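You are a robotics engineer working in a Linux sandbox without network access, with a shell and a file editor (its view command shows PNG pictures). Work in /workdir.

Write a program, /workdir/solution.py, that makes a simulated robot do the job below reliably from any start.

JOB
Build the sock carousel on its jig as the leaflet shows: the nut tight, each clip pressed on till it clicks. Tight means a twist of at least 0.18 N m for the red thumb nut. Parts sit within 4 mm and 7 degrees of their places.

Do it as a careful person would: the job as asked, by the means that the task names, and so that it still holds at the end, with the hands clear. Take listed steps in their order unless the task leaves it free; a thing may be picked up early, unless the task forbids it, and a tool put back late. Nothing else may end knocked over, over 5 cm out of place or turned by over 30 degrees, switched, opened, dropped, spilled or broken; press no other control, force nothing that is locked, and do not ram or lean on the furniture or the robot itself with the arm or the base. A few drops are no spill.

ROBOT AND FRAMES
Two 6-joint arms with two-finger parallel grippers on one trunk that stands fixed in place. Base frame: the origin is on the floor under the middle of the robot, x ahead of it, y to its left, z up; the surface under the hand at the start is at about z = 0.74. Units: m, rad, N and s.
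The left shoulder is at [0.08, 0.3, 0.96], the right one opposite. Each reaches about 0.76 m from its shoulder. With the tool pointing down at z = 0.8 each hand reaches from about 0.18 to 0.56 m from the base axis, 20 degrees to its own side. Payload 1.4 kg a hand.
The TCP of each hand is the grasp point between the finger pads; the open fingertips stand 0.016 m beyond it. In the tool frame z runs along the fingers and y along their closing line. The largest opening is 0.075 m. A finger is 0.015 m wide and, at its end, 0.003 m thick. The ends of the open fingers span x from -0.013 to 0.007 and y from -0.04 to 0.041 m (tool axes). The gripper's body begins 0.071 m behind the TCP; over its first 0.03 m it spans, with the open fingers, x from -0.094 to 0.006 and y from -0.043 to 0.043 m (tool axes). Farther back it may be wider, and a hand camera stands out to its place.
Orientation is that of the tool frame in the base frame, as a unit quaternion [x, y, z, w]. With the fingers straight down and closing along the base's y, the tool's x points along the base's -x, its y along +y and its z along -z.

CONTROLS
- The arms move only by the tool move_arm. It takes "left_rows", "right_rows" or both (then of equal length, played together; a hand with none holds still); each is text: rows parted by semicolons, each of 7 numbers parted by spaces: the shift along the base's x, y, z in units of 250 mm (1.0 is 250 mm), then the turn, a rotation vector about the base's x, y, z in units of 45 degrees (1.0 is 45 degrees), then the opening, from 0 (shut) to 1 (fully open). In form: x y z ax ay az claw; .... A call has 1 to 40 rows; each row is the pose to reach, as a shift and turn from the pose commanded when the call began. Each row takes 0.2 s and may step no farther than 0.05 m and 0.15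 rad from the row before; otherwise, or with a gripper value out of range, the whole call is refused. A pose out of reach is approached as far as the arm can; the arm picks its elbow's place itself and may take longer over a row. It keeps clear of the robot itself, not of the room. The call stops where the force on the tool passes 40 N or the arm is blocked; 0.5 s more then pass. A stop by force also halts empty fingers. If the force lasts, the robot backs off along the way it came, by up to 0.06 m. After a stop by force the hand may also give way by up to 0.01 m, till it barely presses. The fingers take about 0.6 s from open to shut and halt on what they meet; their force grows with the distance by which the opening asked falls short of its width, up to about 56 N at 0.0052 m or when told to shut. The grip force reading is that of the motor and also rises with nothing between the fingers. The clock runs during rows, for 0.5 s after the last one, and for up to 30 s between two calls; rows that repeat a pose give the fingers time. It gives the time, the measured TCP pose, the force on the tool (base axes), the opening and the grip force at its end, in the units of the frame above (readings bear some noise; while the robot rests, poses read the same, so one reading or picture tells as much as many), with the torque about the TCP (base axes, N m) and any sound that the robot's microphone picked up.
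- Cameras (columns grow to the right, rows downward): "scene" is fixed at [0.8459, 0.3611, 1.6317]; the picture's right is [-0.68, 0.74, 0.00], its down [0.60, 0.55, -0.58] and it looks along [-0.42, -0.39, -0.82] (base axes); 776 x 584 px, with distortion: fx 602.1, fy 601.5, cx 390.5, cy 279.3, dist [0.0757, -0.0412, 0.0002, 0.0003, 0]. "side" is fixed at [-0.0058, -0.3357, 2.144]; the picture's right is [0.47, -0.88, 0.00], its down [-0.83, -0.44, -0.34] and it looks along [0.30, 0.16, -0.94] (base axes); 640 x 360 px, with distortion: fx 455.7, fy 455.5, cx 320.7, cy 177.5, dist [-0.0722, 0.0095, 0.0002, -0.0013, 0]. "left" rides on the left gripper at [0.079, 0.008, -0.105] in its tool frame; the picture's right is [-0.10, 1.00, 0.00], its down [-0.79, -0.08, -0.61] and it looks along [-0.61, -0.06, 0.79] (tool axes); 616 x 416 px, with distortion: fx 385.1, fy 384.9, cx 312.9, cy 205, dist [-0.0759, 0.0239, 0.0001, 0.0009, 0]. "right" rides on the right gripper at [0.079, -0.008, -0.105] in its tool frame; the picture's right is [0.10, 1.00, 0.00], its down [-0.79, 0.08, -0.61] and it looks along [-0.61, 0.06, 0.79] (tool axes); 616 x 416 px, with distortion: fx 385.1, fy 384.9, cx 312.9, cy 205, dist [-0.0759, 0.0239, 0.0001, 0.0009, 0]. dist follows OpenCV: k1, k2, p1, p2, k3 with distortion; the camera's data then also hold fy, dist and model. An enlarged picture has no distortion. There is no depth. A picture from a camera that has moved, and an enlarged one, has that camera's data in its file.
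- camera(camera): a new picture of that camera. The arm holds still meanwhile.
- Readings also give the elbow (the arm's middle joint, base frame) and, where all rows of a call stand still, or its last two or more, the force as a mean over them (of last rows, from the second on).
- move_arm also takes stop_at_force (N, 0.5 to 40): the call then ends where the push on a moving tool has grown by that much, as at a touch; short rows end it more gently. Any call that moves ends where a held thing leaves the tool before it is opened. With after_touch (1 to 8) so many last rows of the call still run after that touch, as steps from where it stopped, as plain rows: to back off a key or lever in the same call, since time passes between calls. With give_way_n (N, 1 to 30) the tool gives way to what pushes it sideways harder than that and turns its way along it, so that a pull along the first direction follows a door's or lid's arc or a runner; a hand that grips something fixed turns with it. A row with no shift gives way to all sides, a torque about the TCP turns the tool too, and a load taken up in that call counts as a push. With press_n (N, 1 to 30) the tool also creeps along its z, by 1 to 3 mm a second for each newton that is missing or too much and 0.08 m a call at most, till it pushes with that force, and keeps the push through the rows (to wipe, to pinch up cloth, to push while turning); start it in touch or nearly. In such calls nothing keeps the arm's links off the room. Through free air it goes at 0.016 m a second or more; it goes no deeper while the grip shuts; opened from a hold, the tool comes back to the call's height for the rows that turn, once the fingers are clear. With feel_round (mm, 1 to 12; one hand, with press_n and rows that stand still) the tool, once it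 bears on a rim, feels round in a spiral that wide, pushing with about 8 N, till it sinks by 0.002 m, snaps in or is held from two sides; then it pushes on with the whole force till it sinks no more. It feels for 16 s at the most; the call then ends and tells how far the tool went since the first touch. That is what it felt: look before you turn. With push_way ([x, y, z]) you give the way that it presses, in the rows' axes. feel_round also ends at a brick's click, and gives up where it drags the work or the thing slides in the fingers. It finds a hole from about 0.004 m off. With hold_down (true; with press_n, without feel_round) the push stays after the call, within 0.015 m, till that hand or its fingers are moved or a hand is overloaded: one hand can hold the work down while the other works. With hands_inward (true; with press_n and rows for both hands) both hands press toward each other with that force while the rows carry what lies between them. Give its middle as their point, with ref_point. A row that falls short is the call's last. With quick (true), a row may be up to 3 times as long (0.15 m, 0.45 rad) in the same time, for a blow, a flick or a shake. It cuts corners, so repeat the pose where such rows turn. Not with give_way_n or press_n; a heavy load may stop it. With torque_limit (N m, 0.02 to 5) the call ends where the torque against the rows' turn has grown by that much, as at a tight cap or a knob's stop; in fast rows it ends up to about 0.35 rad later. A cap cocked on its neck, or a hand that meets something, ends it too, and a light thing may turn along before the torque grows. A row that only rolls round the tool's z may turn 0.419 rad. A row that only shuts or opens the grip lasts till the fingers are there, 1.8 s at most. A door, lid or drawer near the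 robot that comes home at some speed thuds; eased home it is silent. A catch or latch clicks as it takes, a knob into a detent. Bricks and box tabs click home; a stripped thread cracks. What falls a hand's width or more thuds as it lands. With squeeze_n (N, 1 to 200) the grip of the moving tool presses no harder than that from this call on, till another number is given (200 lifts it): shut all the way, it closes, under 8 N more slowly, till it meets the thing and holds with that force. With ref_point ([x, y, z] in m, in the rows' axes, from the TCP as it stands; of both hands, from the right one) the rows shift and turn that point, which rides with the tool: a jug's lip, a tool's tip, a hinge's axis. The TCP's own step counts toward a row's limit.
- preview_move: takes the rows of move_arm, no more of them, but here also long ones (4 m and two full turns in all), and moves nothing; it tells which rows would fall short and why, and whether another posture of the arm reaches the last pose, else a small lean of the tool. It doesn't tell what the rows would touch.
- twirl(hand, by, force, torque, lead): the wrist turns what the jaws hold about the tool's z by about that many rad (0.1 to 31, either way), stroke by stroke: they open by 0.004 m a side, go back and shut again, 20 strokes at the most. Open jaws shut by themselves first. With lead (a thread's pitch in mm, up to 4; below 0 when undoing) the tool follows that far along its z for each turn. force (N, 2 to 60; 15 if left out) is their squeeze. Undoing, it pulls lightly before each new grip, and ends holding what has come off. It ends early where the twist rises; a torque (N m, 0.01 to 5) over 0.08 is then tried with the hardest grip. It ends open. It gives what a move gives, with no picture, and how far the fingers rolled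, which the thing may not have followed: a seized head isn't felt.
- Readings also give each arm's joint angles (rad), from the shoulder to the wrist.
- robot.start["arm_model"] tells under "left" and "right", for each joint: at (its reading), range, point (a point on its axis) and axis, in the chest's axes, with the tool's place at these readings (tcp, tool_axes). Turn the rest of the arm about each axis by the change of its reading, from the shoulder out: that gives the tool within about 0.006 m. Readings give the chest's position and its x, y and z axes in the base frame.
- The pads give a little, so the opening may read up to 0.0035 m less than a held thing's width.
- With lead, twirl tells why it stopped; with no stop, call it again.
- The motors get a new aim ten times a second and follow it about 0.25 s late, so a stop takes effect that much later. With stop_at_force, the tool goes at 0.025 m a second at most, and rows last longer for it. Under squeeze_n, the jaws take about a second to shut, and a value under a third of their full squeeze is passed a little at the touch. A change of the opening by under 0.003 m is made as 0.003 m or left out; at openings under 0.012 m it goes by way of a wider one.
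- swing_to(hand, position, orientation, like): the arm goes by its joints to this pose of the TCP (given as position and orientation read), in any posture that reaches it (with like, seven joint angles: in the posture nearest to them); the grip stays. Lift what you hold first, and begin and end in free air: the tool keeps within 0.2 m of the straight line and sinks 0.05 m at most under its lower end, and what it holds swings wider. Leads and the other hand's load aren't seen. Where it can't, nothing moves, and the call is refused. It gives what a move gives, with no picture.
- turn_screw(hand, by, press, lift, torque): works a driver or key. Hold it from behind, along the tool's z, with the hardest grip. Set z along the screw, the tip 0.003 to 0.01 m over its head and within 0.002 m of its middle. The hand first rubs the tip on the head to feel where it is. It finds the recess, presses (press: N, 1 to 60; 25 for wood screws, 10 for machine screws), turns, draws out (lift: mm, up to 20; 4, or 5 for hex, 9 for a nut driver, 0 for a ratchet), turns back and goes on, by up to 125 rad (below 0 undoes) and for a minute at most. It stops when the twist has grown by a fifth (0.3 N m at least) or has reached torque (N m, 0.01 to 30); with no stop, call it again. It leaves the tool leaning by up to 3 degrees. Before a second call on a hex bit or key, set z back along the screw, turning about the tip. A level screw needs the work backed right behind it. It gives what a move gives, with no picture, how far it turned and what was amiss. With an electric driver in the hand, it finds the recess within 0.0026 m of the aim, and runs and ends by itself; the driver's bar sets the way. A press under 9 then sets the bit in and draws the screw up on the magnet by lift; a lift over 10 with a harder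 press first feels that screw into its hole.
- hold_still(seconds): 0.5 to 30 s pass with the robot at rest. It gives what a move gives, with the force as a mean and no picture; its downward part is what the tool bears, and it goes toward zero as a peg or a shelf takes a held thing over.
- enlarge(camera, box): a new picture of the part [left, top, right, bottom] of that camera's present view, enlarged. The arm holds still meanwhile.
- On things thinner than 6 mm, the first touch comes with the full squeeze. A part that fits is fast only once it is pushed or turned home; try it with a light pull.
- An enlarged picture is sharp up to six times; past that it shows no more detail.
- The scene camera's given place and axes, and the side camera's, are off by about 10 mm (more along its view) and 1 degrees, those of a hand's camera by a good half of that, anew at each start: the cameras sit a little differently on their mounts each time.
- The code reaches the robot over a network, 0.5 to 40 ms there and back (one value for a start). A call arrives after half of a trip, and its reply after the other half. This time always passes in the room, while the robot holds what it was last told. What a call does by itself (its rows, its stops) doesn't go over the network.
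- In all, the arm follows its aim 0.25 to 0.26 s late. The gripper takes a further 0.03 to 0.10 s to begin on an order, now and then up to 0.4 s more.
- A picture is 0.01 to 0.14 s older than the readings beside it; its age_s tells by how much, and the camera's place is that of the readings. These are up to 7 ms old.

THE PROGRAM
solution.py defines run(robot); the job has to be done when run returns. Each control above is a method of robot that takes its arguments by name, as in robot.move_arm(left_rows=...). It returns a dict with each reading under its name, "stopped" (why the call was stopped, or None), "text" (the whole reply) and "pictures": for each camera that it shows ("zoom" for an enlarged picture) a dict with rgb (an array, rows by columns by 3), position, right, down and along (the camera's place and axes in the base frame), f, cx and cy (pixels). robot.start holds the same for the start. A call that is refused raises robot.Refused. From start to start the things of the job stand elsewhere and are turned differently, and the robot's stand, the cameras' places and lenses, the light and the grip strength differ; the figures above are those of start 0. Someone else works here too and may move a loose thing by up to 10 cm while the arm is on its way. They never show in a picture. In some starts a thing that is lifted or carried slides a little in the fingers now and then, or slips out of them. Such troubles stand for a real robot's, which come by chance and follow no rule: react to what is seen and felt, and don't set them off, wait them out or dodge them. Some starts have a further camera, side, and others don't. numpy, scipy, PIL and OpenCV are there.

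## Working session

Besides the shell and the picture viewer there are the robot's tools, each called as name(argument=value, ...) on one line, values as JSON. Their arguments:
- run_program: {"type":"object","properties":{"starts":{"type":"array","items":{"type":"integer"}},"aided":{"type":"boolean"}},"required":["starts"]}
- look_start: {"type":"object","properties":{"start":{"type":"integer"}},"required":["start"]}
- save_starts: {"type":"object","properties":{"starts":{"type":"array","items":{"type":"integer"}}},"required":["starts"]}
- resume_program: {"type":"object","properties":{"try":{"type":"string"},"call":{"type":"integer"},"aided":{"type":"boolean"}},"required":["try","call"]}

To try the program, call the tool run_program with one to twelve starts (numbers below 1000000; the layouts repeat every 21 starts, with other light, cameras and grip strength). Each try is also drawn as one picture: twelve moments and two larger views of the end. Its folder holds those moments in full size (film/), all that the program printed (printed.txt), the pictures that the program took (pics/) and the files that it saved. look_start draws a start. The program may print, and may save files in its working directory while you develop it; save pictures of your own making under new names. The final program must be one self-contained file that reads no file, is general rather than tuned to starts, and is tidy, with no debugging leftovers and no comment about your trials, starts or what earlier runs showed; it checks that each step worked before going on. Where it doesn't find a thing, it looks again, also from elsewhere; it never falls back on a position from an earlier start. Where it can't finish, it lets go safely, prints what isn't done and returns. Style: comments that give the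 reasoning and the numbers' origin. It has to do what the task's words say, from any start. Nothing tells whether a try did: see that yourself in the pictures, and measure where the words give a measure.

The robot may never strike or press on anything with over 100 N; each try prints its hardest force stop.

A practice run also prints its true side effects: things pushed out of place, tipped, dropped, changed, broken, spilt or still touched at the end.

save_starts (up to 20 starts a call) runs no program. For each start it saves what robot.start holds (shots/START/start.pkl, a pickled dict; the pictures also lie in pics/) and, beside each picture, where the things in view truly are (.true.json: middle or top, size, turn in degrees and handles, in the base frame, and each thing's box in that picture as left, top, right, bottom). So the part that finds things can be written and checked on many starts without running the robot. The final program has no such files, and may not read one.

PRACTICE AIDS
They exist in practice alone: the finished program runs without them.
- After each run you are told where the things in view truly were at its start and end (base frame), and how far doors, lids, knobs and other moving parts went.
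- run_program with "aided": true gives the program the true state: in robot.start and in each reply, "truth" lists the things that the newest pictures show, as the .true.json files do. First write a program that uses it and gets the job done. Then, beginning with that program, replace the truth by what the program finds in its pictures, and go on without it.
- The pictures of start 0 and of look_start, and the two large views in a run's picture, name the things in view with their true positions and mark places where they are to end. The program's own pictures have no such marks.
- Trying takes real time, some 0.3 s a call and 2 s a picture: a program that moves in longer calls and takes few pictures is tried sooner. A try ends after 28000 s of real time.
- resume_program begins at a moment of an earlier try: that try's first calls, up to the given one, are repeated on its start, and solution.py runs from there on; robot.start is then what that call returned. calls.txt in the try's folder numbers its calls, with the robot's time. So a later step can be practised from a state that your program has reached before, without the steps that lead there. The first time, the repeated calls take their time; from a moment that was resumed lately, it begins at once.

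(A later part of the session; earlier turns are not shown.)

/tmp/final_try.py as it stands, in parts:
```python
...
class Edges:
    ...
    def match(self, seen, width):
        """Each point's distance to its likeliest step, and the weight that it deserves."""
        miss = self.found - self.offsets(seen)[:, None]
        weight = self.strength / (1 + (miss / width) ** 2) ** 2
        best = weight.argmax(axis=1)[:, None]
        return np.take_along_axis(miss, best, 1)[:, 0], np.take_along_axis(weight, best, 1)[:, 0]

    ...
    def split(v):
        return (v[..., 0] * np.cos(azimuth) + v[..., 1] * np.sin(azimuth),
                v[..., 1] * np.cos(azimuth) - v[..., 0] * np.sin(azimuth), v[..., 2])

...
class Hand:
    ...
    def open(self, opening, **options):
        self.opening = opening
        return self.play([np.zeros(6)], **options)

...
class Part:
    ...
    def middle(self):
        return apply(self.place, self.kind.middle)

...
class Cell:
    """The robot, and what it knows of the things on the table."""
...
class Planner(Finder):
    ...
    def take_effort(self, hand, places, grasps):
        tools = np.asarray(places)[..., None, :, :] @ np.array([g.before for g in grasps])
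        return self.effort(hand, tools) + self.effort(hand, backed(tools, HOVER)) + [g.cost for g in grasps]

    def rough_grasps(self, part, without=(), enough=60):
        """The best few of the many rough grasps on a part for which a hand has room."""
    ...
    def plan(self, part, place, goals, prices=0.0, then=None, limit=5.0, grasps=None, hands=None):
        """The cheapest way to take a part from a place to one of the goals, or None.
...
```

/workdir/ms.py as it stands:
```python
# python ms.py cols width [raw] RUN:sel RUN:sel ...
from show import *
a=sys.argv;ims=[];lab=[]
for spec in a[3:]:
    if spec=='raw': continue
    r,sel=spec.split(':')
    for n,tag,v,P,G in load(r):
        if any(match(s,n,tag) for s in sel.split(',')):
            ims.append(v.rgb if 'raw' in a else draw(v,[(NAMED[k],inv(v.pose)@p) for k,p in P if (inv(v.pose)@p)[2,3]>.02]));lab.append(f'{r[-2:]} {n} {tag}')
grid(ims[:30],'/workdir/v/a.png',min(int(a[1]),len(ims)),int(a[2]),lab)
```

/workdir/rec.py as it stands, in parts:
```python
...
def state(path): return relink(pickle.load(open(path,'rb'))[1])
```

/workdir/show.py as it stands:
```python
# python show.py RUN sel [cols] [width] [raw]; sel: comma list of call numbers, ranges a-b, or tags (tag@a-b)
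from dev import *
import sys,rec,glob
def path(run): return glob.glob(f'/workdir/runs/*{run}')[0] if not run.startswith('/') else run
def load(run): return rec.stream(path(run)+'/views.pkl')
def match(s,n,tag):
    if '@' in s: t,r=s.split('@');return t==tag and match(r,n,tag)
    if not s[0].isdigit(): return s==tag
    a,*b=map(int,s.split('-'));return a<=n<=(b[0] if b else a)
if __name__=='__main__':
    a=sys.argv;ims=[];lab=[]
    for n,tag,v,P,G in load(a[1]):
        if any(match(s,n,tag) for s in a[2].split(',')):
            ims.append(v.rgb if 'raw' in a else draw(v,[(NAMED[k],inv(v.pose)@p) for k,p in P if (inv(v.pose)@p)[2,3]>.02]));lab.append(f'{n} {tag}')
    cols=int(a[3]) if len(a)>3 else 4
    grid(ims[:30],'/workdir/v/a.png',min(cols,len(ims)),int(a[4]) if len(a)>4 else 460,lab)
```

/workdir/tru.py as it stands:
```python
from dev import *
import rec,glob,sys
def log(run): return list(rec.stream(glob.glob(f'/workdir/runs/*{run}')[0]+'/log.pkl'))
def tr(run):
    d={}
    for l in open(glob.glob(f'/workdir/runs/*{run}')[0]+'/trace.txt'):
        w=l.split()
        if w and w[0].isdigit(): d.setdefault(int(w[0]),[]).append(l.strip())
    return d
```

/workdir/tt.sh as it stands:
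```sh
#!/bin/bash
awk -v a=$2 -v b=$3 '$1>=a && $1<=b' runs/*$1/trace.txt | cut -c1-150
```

```bash
cd /workdir; cat rel.py; python rel.py $(ls runs | grep ^038); grep -n "  ! [^N]" runs/038_*/trace.txt | grep -v "torque\|twist" | cut -c1-220; ./tt.sh 038_start64 480 720 | cut -c1-200 | grep -v "seen\|tap\|more\|target" | head -120
```

```text
from tru import *
def state(truth):
    A=np.array([[*t['centre'][:2],t['yaw']*DEG] for t in truth[:5]])
    P=A[:,:2]-.0535*np.c_[np.cos(A[:,2]),np.sin(A[:,2])];c=P.mean(0);ang=np.arctan2(*(P-c).T[::-1])
    d=wrap(ang-A[:,2]);rel=wrap(A[:,2]-A[0,2],72*DEG);rel-=rel.mean()
    return np.r_[-d.mean()/DEG+rel/DEG, wrap((A[0,2]-rel[0]+d.mean()),72*DEG)/DEG,np.linalg.norm(P-c,axis=1).mean()/MM]
if __name__=='__main__':
  for s in sys.argv[1:]:
    L=log(s);T=tr(s);f=lambda w:next((n for n in sorted(T) for l in T[n] if w in l),None)
    a,b,c=f('x clamp disc'),f('x thumb nut'),f('5 x yellow')
    if not c: continue
    m=lambda i,j:np.mean([state(x[3]['truth']) for x in L[i:j]],0).round(1)
    hub=[state(x[3]['truth'])[5] for x in L[c:]]
    print(s,'before',m(a,b),'\n      after',m(c,c+250),'end',m(-150,None)[:5],'hub range',np.percentile(hub,[1,99]).round(1))
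038_start102 before [-3.4 -2.4 -3.4 -2.4 -3.4 -0.6 20.7] 
      after [-0.  -1.1 -0.   1.  -1.  -3.  20.8] end [-0.8 -2.1 -0.4  0.9 -1.1] hub range [-3.5 -0.2]
038_start126 before [-4.6 -5.  -4.8 -5.6 -5.2  1.6 20.8] 
      after [-1.5 -1.   1.8 -0.  -0.5 -2.5 20.8] end [-2.8 -1.3  1.6  0.5 -0.5] hub range [-4.6 -0.8]
038_start53 before [-4.  -5.  -3.  -3.  -4.   0.  20.6] 
      after [-0.3 -1.4 -1.1  1.   0.8 -2.5 20.6] end [-1.  -0.3 -1.   0.   1. ] hub range [-3.9 -0.9]
038_start54 before [-5.5 -4.5 -4.5 -5.5 -5.2  1.5 20.1] 
      after [-0.2  0.8  1.2  0.8  0.8 -2.8 20.8] end [-0.4  0.6  1.3  0.1  0.3] hub range [-3.8 -0.2]
038_start55 before [-4.1 -4.1 -4.1 -4.1 -3.1  0.1 20.6] 
      after [-1.4 -1.4 -0.9 -0.4 -0.4 -2.6 20.6] end [-1.2 -1.2 -1.1  0.4  0.5] hub range [-4.  -1.7]
038_start56 before [-5.3 -5.3 -5.3 -4.3 -4.3  1.3 20.8] 
      after [ 1.6  1.3 -1.2  0.8  1.  -2.8 20.9] end [ 1.3  1.4 -1.9 -1.6  0.3] hub range [-3.9 -1.1]
038_start57 before [-2.5 -3.4 -2.4 -3.4 -3.2 -0.6 20.4] 
      after [-3.1 -0.9  0.1  1.4  0.1  2.9 20.9] end [ 0.5 -0.8 -0.5  1.8  0.1] hub range [2.  3.5]
038_start61 before [-2.7 -3.5 -3.5 -3.5 -4.5 -0.5 21. ] 
      after [ 0.2  0.2  0.6 -0.8 -0.8 -3.2 20.9] end [ 0.2  0.8  1.2 -1.5 -1.4] hub range [-3.8  2.3]
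038_start64 before [ -3.3  -3.3  -3.3  -3.3  -4.3 -26.7  20.7] 
      after [ -0.5  -0.5   0.2  -1.8  -0.8 -29.2  21. ] end [-0.8 -0.1  0.2 -1.8 -0.8] hub range [-29.8 -28.3]
038_start65 before [-3.6 -3.6 -3.6 -3.6 -2.6 -0.4 20.3] 
      after [-0.5  1.1  0.9  1.4  1.4 -3.4 21.1] end [-0.8  1.2  2.1  1.2  1.2] hub range [-4.5 -2.2]
038_start73 before [-3.5 -2.5 -3.5 -3.5 -3.5 -0.5 20.9] 
      after [-1.8  1.4  0.2 -2.2 -0.6 -3.4 20.8] end [-2.   0.7  0.2 -2.3 -0.3] hub range [-4.5 -0.7]
038_start87 before [-3.5 -5.5 -4.5 -3.5 -3.5  0.5 20.2] 
      after [ 2.4 -0.6  0.7  0.6  0.5 -3.4 20.8] end [ 2.9 -0.1  1.8 -2.1 -1.1] hub range [-5.  2.]
runs/038_start126/trace.txt:100:223   ! stopped in row 4 (left hand): the force on the tool changed by as much as was asked; the commanded pose now lies on the row's line, as far along as the tool got None
runs/038_start57/trace.txt:492:922   ! stopped in row 1 (right hand): the held thing left the tool; the commanded pose is now the measured one None
runs/038_start64/trace.txt:85:214   ! stopped in row 1 (left hand): the force on the tool passed its limit at 40 N (the readings are from after the stop); the commanded pose is now the measured one None
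483 held 0.48 [-1.5  0.2 -1.2 -0.1 -1.4  0.3] 10.9 0.08
486 over True [ 1.2  1.3  3.1  0.3 -0.1  0.4]
487 push [ 0.1 -0.3 -0.7 -0.1 -0.3  0.4] [2.5 0.7 6.9] 10.9 
488 push [ 0.   0.2 -1.  -0.1 -0.3  0.4] [1.6 0.4 8.5] 10.9 
489 push [ 0.2  0.2 -1.4 -0.1 -0.3  0.4] [0.  1.1 9.8] 10.9 
490   ! None snap
490 push [ 0.1  0.6 -3.  -0.  -0.5  0.3] [-5.4 -1.  10.5] 10.9 snap
494 step fit 3 x yellow clip sim 774 wall 1653 cpu 99
494 plan yellow clip False 2.14 right [-48. -45.   8.] [-9.3 -0.  -2.4] 0.049 [675.1   2.3 746.1] [399.7 108.3 747.1]
499 pin [56. 29. 27.  6.] 1.0 0.938 [670.5   3.7 745.4] -3.503
503 take [ 0.1  1.2 -1.3  0.1 -0.1  0.1] 0.0 46.2 [0.3 0.4 1. ]
505 TROUBLE the fingers didn't close on the yellow clip
505 step fit 3 x yellow clip sim 792 wall 1684 cpu 104
505 plan yellow clip False 2.369 right [-48.   0. -16.] [-10.8   0.   26.2] 0.026 [670.5   3.7 745.4] [408.3  59.7 747.1]
508 plan yellow clip False 1.002 right [-48. -15.   0.] [-10.3   0.   15.9] 0.032 [645.6 -26.8 746.6] [356.5 120.  747.1]
512 pin [55. 35. 15. 14.] 1.0 0.738 [643.6 -28.1 746.8] -3.335
516 take [-0.6  0.8 -1.1 -0.1  0.6 -0. ] 0.012 59.7 [-2.1 -0.7 -0.8]
519 held 0.51 [-0.3 -0.6 -0.3 -1.6  1.2  0. ] 11.8 0.0
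522 set [ 0.4  3.5  2.1  0.7 -0.3 -0.3] 5.607 [-0.2 -2.2  2.9]
526 plan yellow clip False 0.052 left [18.  0.  0.] [-12.5   0.   36.8] 0.028 [380.  120.  745.8] [465.8 239.3 820. ]
530 pin [75. 26. 33. 19.] 1.0 1.0 [387.6 126.6 749.8] -2.173
533 take [ 0.2  0.2  0.3 -0.3 -0.  -0.2] 0.011 60.5 [ 0.8 -0.3  0.1]
536 held 0.48 [ 0.1 -0.2  0.1  0.2  0.6 -0.4] 10.9 0.052
539 set [ 2.3  0.5 -1.2 -0.1 -0.9  0.1] 3.546 [0.9 0.5 1.2]
542 plan yellow clip True 0.0 left [0. 0. 0.] [ 0.5 -0.  33.5] 0.028 [465.8 239.3 843.5] [382.2 258.5 831.2]
545 pin [67. 11.] 1.0 1.0 [471.4 240.4 843.9] 57.294
549 take [-0.7  1.3 -2.  -0.1  0.3  0.3] 0.011 59.8 [-0.3 -1.1  0.2]
554 held 0.59 [-1.2 -0.1 -0.7  0.7 -1.6  0.3] 10.9 0.08
557 over True [ 1.1  0.3  3.   0.1 -0.2 -0.2]
558 push [ 0.2  0.2 -0.4  0.2 -0.3 -0.3] [ 0.5 -0.6  7. ] 10.9 
559 push [ 0.5  0.2 -0.8  0.2 -0.4 -0.2] [ 0.6 -1.3 10.3] 10.9 
560 push [ 0.5  1.2 -1.4  0.6 -0.6 -0.1] [-1.9 -1.1 13.1] 10.9 
561   ! None snap
561 push [ 0.7  1.  -2.7  0.6 -0.5 -0. ] [-2.5 -1.2 15.9] 10.9 snap
565 step fit 2 x yellow clip sim 879 wall 1832 cpu 125
568 plan yellow clip False 0.048 left [0. 0. 0.] [-11.7  -0.   32.7] 0.028 [320.3 157.7 745.8] [448.3  99.7 747.1]
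572 pin [71. 21. 28. 18.] 1.0 1.0 [321.9 157.8 748.7] -1.428
576 take [-0.7 -0.4 -0.9  0.2 -0.1  0.1] 0.011 60.5 [ 0.9 -0.4 -0.1]
579 held 0.63 [-0.3  0.   0.2  0.2  0.5  0.3] 10.9 0.064
581 set [ 0.4  0.9  3.  -0.   0.4  0.3] 6.492 [-0.3  0.6  3.4]
585 plan yellow clip False 0.048 left [-18.   0.   0.] [-13.    0.   35.8] 0.028 [460.  120.  745.8] [308.1 395.2 820. ]
588 pin [72. 25. 34.  8.] 1.0 1.0 [459.9 121.7 749.9] -1.021
592 take [-1.5  0.6 -2.   0.3  0.1  0.2] 0.011 60.1 [-0.8  0.4  0.4]
596 held 0.55 [ 0.1  0.2  1.2 -0.2  1.5  0.3] 10.9 0.03
598 set [-0.  -2.1  1.2 -1.   0.1  0.3] 4.726 [-0.3 -1.1  3.5]
602 plan yellow clip True 0.0 left [0. 0. 0.] [ 0.5  0.  33.5] 0.028 [308.1 395.2 843.5] [366.5 394.6 831.2]
606 pin [63. 15.] 1.0 1.0 [309.7 394.3 843.5] 57.295
609 take [-0.1 -0.7  0.1  0.1 -0.1 -0.6] 0.011 60.0 [0.3 0.1 0.3]
614 held 0.38 [-1.1 -0.  -0.1  0.  -1.5  0.6] 10.9 0.08
616 over True [ 0.7 -0.   3.4  0.4 -0.   0.1]
617 push [ 0.3  0.3 -1.9  0.2 -0.2  0.2] [-1.4 -1.   2.8] 10.9 
618 push [ 0.5  0.7 -2.2  0.3 -0.2  0.2] [0.4 0.8 7.2] 10.9 
619 push [ 0.9  0.1 -2.6 -0.3 -0.6 -0. ] [ 0.4  2.  11.7] 10.9 
620   ! None snap
620 push [ 0.5  0.6 -4.4 -0.3 -0.6  0.1] [-1.7  0.2 12. ] 10.9 snap
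624 step fit 1 x yellow clip sim 955 wall 1961 cpu 134
624 plan yellow clip False 3.186 right [-48.  45. -16.] [-9.3 -0.  -2.4] 0.046 [703.5   5.2 745.3] [408.3  59.7 747.1]
629 pin [51. 21. 20.  7.] 1.0 0.901 [699.   -2.1 745.8] -3.652
634 take [ 1.6 -0.4 -5.9 -0.   0.2 -0.3] 0.0 43.9 [-2.7 -1.5  0.3]
636 TROUBLE the fingers didn't close on the yellow clip
636 step fit 1 x yellow clip sim 988 wall 2036 cpu 153
636 plan yellow clip False 2.97 right [-42. -15.  24.] [-10.   -0.   -1.7] 0.036 [699.   -2.1 745.8] [399.7  68.3 747.1]
642 plan yellow clip False 3.092 left [-42.  15. -24.] [-10.    0.   -1.7] 0.032 [712.9   9.5 745.7] [448.3  99.7 747.1]
647 pin [57. 33. 26. 15.] 1.0 0.998 [709.2  10.6 749.7] -3.395
652 take [ 1.3  0.8 -4.3 -0.1 -0.1 -0.1] 0.0 46.0 [-2.2  1.3  1.1]
654 TROUBLE the fingers didn't close on the yellow clip
654 step fit 1 x yellow clip sim 1030 wall 2104 cpu 172
658 pin [61. 28. 38. 20.] 1.0 1.0 [720.4   7.6 750.2] -2.756
663 pin [34. 15. 83. 28.] 1.0 1.0 [719.1   4.7 748.2] -2.33
663 shove right -1.211 [739.  -50.5 754.6] [-30.4  52.6   0. ] [ 0.7  0.5 -0.5]
668 shoved [ 1.4 -4.  -4.6] [-3.1 -1.3 -0.6]
671 plan yellow clip False 3.359 left [-42. -15.  24.] [-10.    0.   -1.7] 0.036 [723.7  26.1 747. ] [448.3  99.7 747.1]
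677 pin [55. 46. 24. 12.] 1.0 0.996 [721.9  33.5 750.2] -3.308
682 take [ 2.3  0.3 -3.6  0.1 -0.4  0.4] 0.0 46.0 [ 1.7 -0.1  1.4]
684 TROUBLE the fingers didn't close on the yellow clip
684 step fit 1 x yellow clip sim 1099 wall 2218 cpu 197
684 plan yellow clip False 3.607 left [-48.   0.  24.] [-9.8  0.   6.5] 0.031 [721.9  33.5 750.2] [399.7  68.3 747.1]
688 pin [20. 23. 18. 17.] 1.0 0.932 [733.5  15.4 747.5] -0.748
692 pin [75. 27. 32. 16.] 1.0 0.995 [734.3  21.6 748.7] -2.375
692 shove right -1.298 [735.9 -10.6 755. ] [-31.4  54.5   0. ] [ 0.7  0.6 -0.4]
700 shoved [ 1.5 -4.2 -5. ] [ 1.7  1.3 -0.8]
707 pin [87. 32. 32.  7.] 1.0 1.0 [735.1  49.3 748. ] -2.555
707 shove left -0.425 [718.3  15.9 755.8] [11.7 66.2  0. ] [ 0.8 -0.  -0.6]
712 shoved [-2.1 -8.7 -3.3] [ 4.6 -3.2 -0.8]
716 pin [82. 32. 34.  6.] 1.0 0.967 [751.1  68.1 747.7] -2.665
719 pin [85. 28. 33.  5.] 1.0 0.968 [751.4  68.5 749.8] -3.539
719 shove left 1.688 [747.5  26.6 754.5] [-8.4 47.7  0. ] [ 0.9  0.1 -0.4]
```

View /workdir/runs/038_start64/film.png

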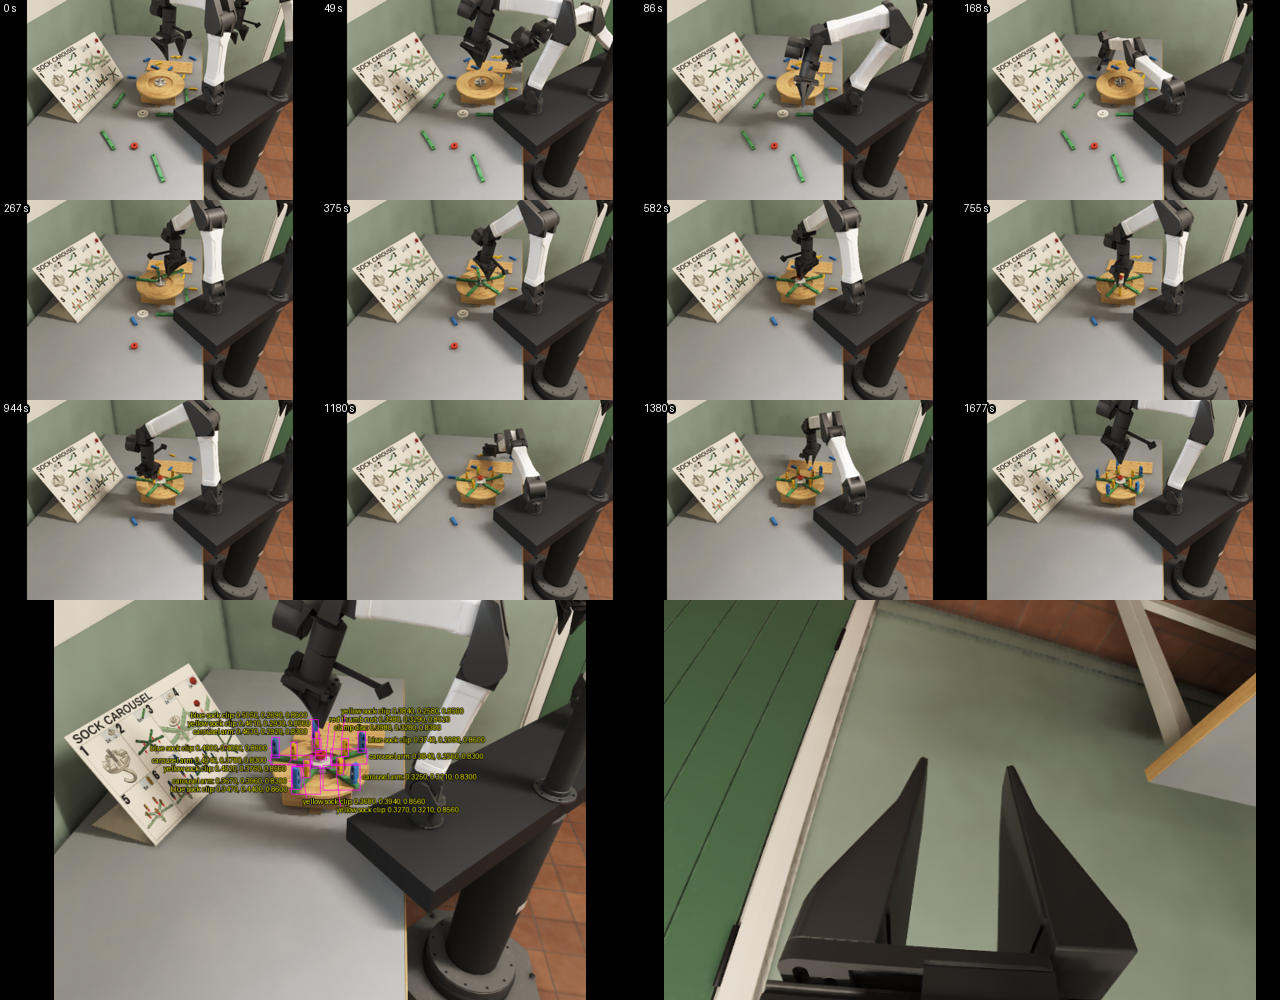

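```bash
cd /workdir && cat > gs.py <<'EOF'
import glob,re,numpy as np
rows=[]
for f in sorted(glob.glob('runs/0[23][0-9]_*/trace.txt')):
    if int(f[5:8])<29: continue
    L=open(f).read().splitlines();plan=None
    for i,l in enumerate(L):
        m=re.match(r'(\d+) plan (.*?) (True|False) ([\d.-]+) (left|right) \[(.*?)\] \[(.*?)\] ([\d.]+) \[(.*?)\]',l)
        if m: plan=m;continue
        if re.match(r'\d+ (shove|step|prepare)',l): plan=None
        if re.match(r'\d+ take',l) and plan:
            ok=not any("didn't close" in x for x in L[i+1:i+3])
            rows.append((f[5:-10],plan[1],plan[2],float(plan[4]),*map(float,plan[6].split()),*map(float,plan[7].split()),*map(float,plan[9].split()),ok));plan=None
print(len(rows),sum(not r[-1] for r in rows))
for r in rows:
    if not r[-1] or abs(r[5])>20 or abs(r[6])>10: print(*r)
EOF
python gs.py; ./tt.sh 038_start64 195 225 | cut -c1-200 | grep -v seen; ./tt.sh 038_start64 719 770 | cut -c1-200 | grep -v "seen\|tap\|more\|target"
```

```text
1217 5
029_start33 711 blue clip 0.332 0.0 30.0 0.0 -10.0 0.0 28.0 237.3 -102.8 748.9 True
029_start34 697 blue clip 0.706 24.0 0.0 -16.0 -9.9 0.0 23.0 187.2 -239.1 747.5 True
029_start35 216 clamp disc 0.806 36.0 0.0 -12.0 0.0 6.3 20.7 623.9 54.8 746.2 True
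029_start35 426 yellow clip 0.685 -6.0 0.0 16.0 -11.7 0.0 23.4 626.6 -129.0 746.0 True
029_start35 698 blue clip 1.288 30.0 -15.0 16.0 -10.1 -0.0 32.9 655.9 -62.3 747.4 True
029_start36 429 yellow clip 0.651 -12.0 0.0 16.0 -12.0 0.0 21.3 561.4 -38.0 745.6 True
029_start36 743 blue clip 2.277 -48.0 -30.0 -8.0 -9.4 0.0 32.7 649.6 20.6 746.3 True
029_start37 572 yellow clip 0.547 -12.0 -30.0 8.0 -12.0 0.0 21.3 604.7 -203.3 746.0 True
029_start39 468 yellow clip 1.254 36.0 -30.0 -8.0 -11.7 0.0 39.5 198.7 -311.1 747.1 True
029_start39 637 yellow clip 0.999 30.0 -30.0 -8.0 -10.1 0.0 -0.8 179.4 -289.7 748.7 True
029_start40 164 arm 0.947 -30.0 -30.0 -4.0 41.6 -0.0 18.0 633.6 202.6 748.9 True
029_start40 347 yellow clip 1.915 -48.0 45.0 0.0 -10.5 0.0 20.7 613.3 20.3 745.1 True
029_start42 166 arm 1.544 30.0 0.0 -12.0 16.6 0.0 17.2 610.0 36.3 749.3 True
029_start44 550 yellow clip 1.171 30.0 30.0 -16.0 -11.0 -0.0 17.5 178.5 -98.3 746.8 True
029_start44 782 blue clip 0.833 24.0 0.0 16.0 -11.0 0.0 44.3 176.4 -334.6 748.0 True
029_start45 198 arm 0.853 30.0 30.0 4.0 42.4 0.0 17.2 584.5 160.0 748.5 True
029_start52 650 blue clip 1.148 12.0 -30.0 16.0 -10.4 0.0 30.0 606.6 -54.5 746.6 True
033_start43 505 yellow clip 2.005 -48.0 -45.0 0.0 -9.3 -0.0 -2.4 674.8 2.2 745.2 True
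033_start43 620 yellow clip 1.356 -48.0 -30.0 -8.0 -10.3 -0.0 15.9 651.4 -22.6 745.7 True
033_start43 745 blue clip 0.604 -18.0 0.0 0.0 -11.3 0.0 37.1 550.4 138.2 759.1 False
033_start43 937 blue clip 4.222 -48.0 30.0 24.0 -8.2 0.0 9.3 757.2 179.7 746.6 True
033_start46 184 arm 1.442 0.0 0.0 -12.0 -0.5 0.0 17.0 604.0 348.4 749.5 True
033_start46 664 blue clip 2.038 12.0 -30.0 8.0 -10.4 0.0 30.0 292.5 283.7 746.3 True
033_start47 422 yellow clip 0.732 30.0 0.0 16.0 -11.0 0.0 17.5 573.3 -25.1 746.2 True
033_start48 660 blue clip 1.942 0.0 -30.0 24.0 -10.0 0.0 15.8 606.7 -57.4 747.9 True
033_start50 593 yellow clip 0.826 30.0 45.0 0.0 -11.0 -0.0 17.5 289.8 -77.7 746.1 True
033_start51 979 blue clip 3.153 -18.0 0.0 -24.0 -10.1 -0.0 13.7 399.1 135.3 747.1 True
033_start60 481 yellow clip 1.322 36.0 -30.0 -8.0 -11.7 0.0 39.5 200.6 -310.0 746.7 True
033_start60 598 yellow clip 3.23 24.0 0.0 -24.0 -10.4 -0.0 0.1 176.3 -397.5 746.6 True
033_start63 202 arm 1.043 30.0 0.0 -12.0 16.6 0.0 17.2 611.4 36.3 748.9 True
033_start63 1269 blue clip 4.007 30.0 30.0 24.0 -10.1 -0.0 32.9 608.3 -143.5 746.0 True
038_start102 587 yellow clip 1.066 12.0 15.0 16.0 -12.4 -0.0 35.8 198.8 -309.6 746.5 True
038_start102 836 blue clip 0.557 30.0 -30.0 0.0 -9.5 0.0 22.1 216.7 -241.0 747.5 True
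038_start126 358 arm 1.184 24.0 0.0 -12.0 32.5 0.0 17.5 611.1 96.2 750.8 True
038_start54 739 blue clip 0.547 0.0 30.0 0.0 -10.0 0.0 28.0 234.9 -103.8 748.8 True
038_start56 494 yellow clip 0.723 12.0 -15.0 16.0 -11.6 -0.0 20.3 629.6 -128.3 745.5 True
038_start56 800 blue clip 1.404 -48.0 -30.0 -8.0 -9.5 0.0 34.6 658.4 -58.1 747.2 True
038_start57 424 yellow clip 0.643 -12.0 0.0 16.0 -12.0 0.0 21.3 563.6 -39.5 746.2 True
038_start57 802 blue clip 2.028 -42.0 -30.0 -16.0 -8.9 -0.0 10.0 652.3 20.4 747.3 True
038_start61 437 yellow clip 1.73 -48.0 30.0 8.0 -10.0 -0.0 11.8 610.0 16.7 746.2 True
038_start64 435 yellow clip 0.825 18.0 0.0 -16.0 -12.0 -0.0 26.4 649.9 156.2 758.7 True
038_start64 494 yellow clip 2.14 -48.0 -45.0 8.0 -9.3 -0.0 -2.4 675.1 2.3 746.1 False
038_start64 624 yellow clip 3.186 -48.0 45.0 -16.0 -9.3 -0.0 -2.4 703.5 5.2 745.3 False
038_start64 642 yellow clip 3.092 -42.0 15.0 -24.0 -10.0 0.0 -1.7 712.9 9.5 745.7 False
038_start64 671 yellow clip 3.359 -42.0 -15.0 24.0 -10.0 0.0 -1.7 723.7 26.1 747.0 False
038_start64 729 yellow clip 2.889 -42.0 15.0 24.0 -10.5 0.0 7.2 735.5 111.9 746.1 True
038_start65 887 blue clip 0.832 24.0 0.0 16.0 -11.0 0.0 44.3 177.7 -337.9 747.4 True
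038_start73 769 blue clip 1.051 12.0 -30.0 16.0 -10.4 -0.0 30.0 609.2 -58.8 747.2 True
038_start87 266 arm 1.327 30.0 45.0 -4.0 90.4 0.0 17.2 586.4 108.4 750.2 True
199 held 0.56 [-0.8  0.4 -0.4 -0.8 -0.5  0.5] 12.9 0.092
199 target 0.44 483 [ 0.9 -0.7  0.4 -0.2 -0.4  0.4] [-0.5 -0.3 -0.3]
200 tap [0. 0.] [-0.  -0.1] -4.444 0.9
201 more [ 0.1 -0.1] -8.458 2.3
206 target 0.81 147 [ 0.8 -0.1  0.   0.   0.   0. ] [-0.6 -0.7  0.1]
206 arm 0.42 0.983 [-0.7  0.2  0.3]
206 step fit 1 x arm sim 326 wall 701 cpu 67
206 plan arm False 0.912 left [24. 15. -4.] [70.5  0.  17.5] 0.035 [238.9 396.8 749.5] [406.7 513.7 740. ]
210 pin [77. 69.] 0.783 1.0 [238.5 396.2 751.7] -0.744
214   ! stopped in row 1 (left hand): the force on the tool passed its limit at 40 N (the readings are from after the stop); the commanded pose is now
214 take [-0.1 -2.5  1.  -0.6 -0.1 -0.3] 0.015 15.9 [-1.5 -2.4  2.7]
217 held 0.54 [ 0.4  0.2 -0.1  0.1  0.5 -0.3] 13.2 0.0
220 set [ 1.8 -1.2  4.5 -0.6 -0.3  0.1] 8.017 [2.6 4.8 2. ]
224 plan arm True 0.63 left [-18.   0.   0.] [24.6  0.  18.2] 0.03 [380. 560. 750.] [376.6 324.2 820. ]
719 pin [85. 28. 33.  5.] 1.0 0.968 [751.4  68.5 749.8] -3.539
719 shove left 1.688 [747.5  26.6 754.5] [-8.4 47.7  0. ] [ 0.9  0.1 -0.4]
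725 shoved [ 4.4 -4.8  3.2] [ 3.  -2.4 -0.2]
729 pin [82. 29. 33.  5.] 1.0 0.967 [733.5 111.6 749. ] -2.74
729 plan yellow clip False 2.889 left [-42.  15.  24.] [-10.5   0.    7.2] 0.032 [735.5 111.9 746.1] [448.3  99.7 747.1]
734 pin [52. 18. 23.  0.] 1.0 0.953 [733.2 116.3 749. ] -3.181
739 take [-0.8 -2.2 -6.3 -0.1  0.1  0.1] 0.013 59.6 [ 2.5 -0.8  0.6]
742 held 0.46 [ 3.5  0.8  3.4  0.9 -2.1  1. ] 12.3 0.0
745 set [-0.2  0.7  2.4 -0.3 -0.2  0.1] 5.906 [0.3 0.2 3.5]
749 plan yellow clip False 0.048 left [-18.   0.   0.] [-13.    0.   35.8] 0.028 [460.  120.  745.8] [308.1 395.2 820. ]
753 pin [28. 58. 14. 21.] 1.0 0.913 [464.9 128.2 748.1] -0.88
753 plan yellow clip False 0.052 left [-18.   0.   0.] [ -0.  -12.1  36.2] 0.028 [464.9 128.2 748.1] [290.6 360.4 820. ]
757 pin [47. 29. 32. 19.] 1.0 0.833 [465.5 128.2 750.8] -0.677
763 take [ 1.  -2.8 -0.9 -0.4 -0.5 -0.3] 0.011 59.8 [ 1.2 -0.1 -0.1]
767 held 0.42 [-0.1  0.3 -0.4 -0.1  1.2 -0.4] 10.6 0.08
769 set [ 0.4 -2.  -0.7 -0.6  0.2  0.4] 2.835 [ 0.4 -1.4  2.6]
```

```bash
cd /workdir && cat tru.py | head -20; cat > a16.py <<'EOF'
from tru import *
for run,a,b in (('038_start64',208,218),('033_start48',468,477)):
  for n,name,kw,r in log(run):
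    if a<=n<=b and name=='move_arm':
        h='left' if 'left_rows' in kw else 'right'
        print(n,h,len(kw[h+'_rows'].split(';')),r[h+'_position'],r[h+'_wrist_force'],r[h+'_torque'],r[h+'_grip_width'],r[h+'_gripper_force'],r['stopped'],r['time'])
EOF
python a16.py; ./tt.sh 033_start48 465 478 | cut -c1-200; python ms.py 2 600 038_start64:pin@210-211 038_start64:held@217-218
```

```text
from dev import *
import rec,glob,sys
def log(run): return list(rec.stream(glob.glob(f'/workdir/runs/*{run}')[0]+'/log.pkl'))
def tr(run):
    d={}
    for l in open(glob.glob(f'/workdir/runs/*{run}')[0]+'/trace.txt'):
        w=l.split()
        if w and w[0].isdigit(): d.setdefault(int(w[0]),[]).append(l.strip())
    return d
208 left 9 [0.2509, 0.4327, 0.7969] [0.0, -0.3, 1.4] [0.0, 0.01, -0.03] 0.035 0.1 None 335.6
211 left 1 [0.2441, 0.4199, 0.7722] [-1.9, -2.4, 1.5] [0.09, 0.05, 0.02] 0.035 0.0 None 336.8
212 left 4 [0.2454, 0.4162, 0.761] [-0.8, 0.3, 1.4] [0.0, -0.02, -0.04] 0.035 0.0 None 338.2
213 left 1 [0.2449, 0.4126, 0.7594] [-0.5, 1.1, 3.0] [0.0, 0.05, -0.01] 0.035 0.3 None 338.9
214 left 1 [0.2443, 0.4124, 0.7614] [-1.5, -2.4, 2.7] [0.03, -0.06, -0.04] 0.0146 15.9 stopped in row 1 (left hand): the force on the tool passed its limit at 40 N (the readings are from after the stop); the commanded pose is now the measured one 339.8
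215 left 3 [0.2444, 0.4114, 0.7983] [2.0, 1.3, -1.9] [0.02, -0.03, 0.01] 0.0132 60.0 None 340.9
216 left 11 [0.373, 0.5791, 0.7858] [0.5, 0.8, 0.3] [0.03, 0.03, 0.0] 0.0132 59.4 None 343.7
218 left 2 [0.3709, 0.5764, 0.7661] [-1.4, -0.9, 0.4] [-0.02, 0.06, -0.03] 0.0132 59.5 None 344.8
468 right 1 [0.4043, -0.0254, 0.9092] [3.9, 5.1, 0.5] [-0.1, -0.02, -0.04] 0.0271 0.0 None 685.9
469 right 20 [0.3486, -0.2338, 0.8251] [-1.0, 0.7, 0.0] [-0.08, -0.04, 0.05] 0.0271 0.0 None 690.7
470 right 4 [0.3399, -0.2535, 0.8092] [1.0, 1.5, 1.0] [0.03, 0.08, 0.04] 0.0271 0.1 None 692.0
473 right 2 [0.3514, -0.2684, 0.7857] [-1.9, 0.4, 2.5] [0.0, 0.05, 0.02] 0.0271 0.2 None 695.6
474 right 2 [0.3569, -0.2704, 0.7749] [0.0, 0.0, 1.7] [0.04, 0.03, -0.03] 0.0273 0.4 stopped in row 2 (right hand): the force on the tool passed its limit at 40 N (the readings are from after the stop); the commanded pose is now the measured one 696.8
475 right 2 [0.3533, -0.2702, 0.8067] [1.5, 1.2, -1.3] [-0.05, 0.0, -0.06] 0.0271 0.0 None 697.9
468 step fit 3 x yellow clip sim 686 wall 1142 cpu 31
468 plan yellow clip False 0.17 right [-24.   0.   0.] [-13.1   0.   36.8] 0.028 [ 361.  -276.   757.9] [410.7 -98.9 820. ]
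471 seen [0, 0, 0, 3, 6]
472 pin [64. 21. 36. 26.] 1.0 1.0 [ 365.6 -279.5  759.1] -1.186
474   ! stopped in row 2 (right hand): the force on the tool passed its limit at 40 N (the readings are from after the stop); the commanded pose is no
474 TROUBLE the arm was stopped: stopped in row 2 (right hand): the force on the tool passed its limit at 40 N (the readings are from after the stop);
474 step fit 3 x yellow clip sim 697 wall 1156 cpu 34
474 plan yellow clip False 0.583 right [-24.   0.   0.] [-12.4  -0.   24.1] 0.028 [ 365.6 -279.5  759.1] [410.7 -98.9 820. ]
476 seen [0, 0, 0, 3, 6]
477 pin [59. 21. 37. 18.] 1.0 1.0 [ 366.7 -279.6  758.7] -1.732
```

```bash
cd /workdir && cat > a17.py <<'EOF'
from dev import *
import rec,sys,glob,re
Cell.trace=lambda *a:None
for s in sys.argv[1:]:
  f=sorted(glob.glob(f'runs/{s}/state*.pkl'),key=lambda f:int(re.findall(r'state(\d+)',f)[0]))
  c=rec.state(f[1] if s[:3]=='038' else f[0])
  out=[]
  for p in c.parts:
    if p.fitted: continue
    gs=c.rough_grasps(p,c.parts,40)
    e=np.sort(np.min([c.take_effort(h,p.place,gs) for h in c.hands.values()],axis=0)) if gs else np.array([9.])
    if len(e)<10 or e[9]>1.0: out.append(f'{p.kind.name} {p.middle[:2].round(2)} n{len(gs)} {e[[0,min(4,len(e)-1),min(9,len(e)-1)]].round(1)}')
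  print(s,*out,sep='\n    ',flush=True)
EOF
(OMP_NUM_THREADS=1 python a17.py 038_start{65,73,53,54,55,56,57,61,126} > o1.txt &  OMP_NUM_THREADS=1 python a17.py 038_start{102,87,64} 033_start{46,47,48,49,50,51,58,59} > o2.txt; wait); cat o1.txt o2.txt
```

```text
038_start65
    blue clip [ 0.18 -0.34] n41 [0.4 0.8 1.4]
    yellow clip [ 0.18 -0.1 ] n59 [0.9 1.3 1.5]
038_start73
    blue clip [ 0.61 -0.05] n54 [1.  1.1 1.2]
038_start53
    arm [0.63 0.19] n54 [0.8 1.  1.1]
038_start54
038_start55
038_start56
    blue clip [ 0.66 -0.06] n82 [1.4 1.6 1.7]
038_start57
    blue clip [0.65 0.02] n28 [1.8 1.9 2.2]
038_start61
    yellow clip [0.61 0.02] n16 [1.7 1.9 2.3]
038_start126
    arm [0.61 0.04] n110 [0.9 1.  1. ]
038_start102
    blue clip [ 0.44 -0.46] n69 [1.  1.  1.3]
    yellow clip [ 0.17 -0.4 ] n0 [9. 9. 9.]
    yellow clip [ 0.2  -0.31] n30 [0.5 0.8 1.5]
038_start87
    arm [0.59 0.11] n41 [1.1 1.3 1.6]
038_start64
    yellow clip [ 0.65 -0.02] n221 [1.3 1.5 1.6]
    yellow clip [0.68 0.  ] n103 [1.5 1.6 1.8]
033_start46
033_start47
033_start48
033_start49
033_start50
033_start51
033_start58
033_start59
```

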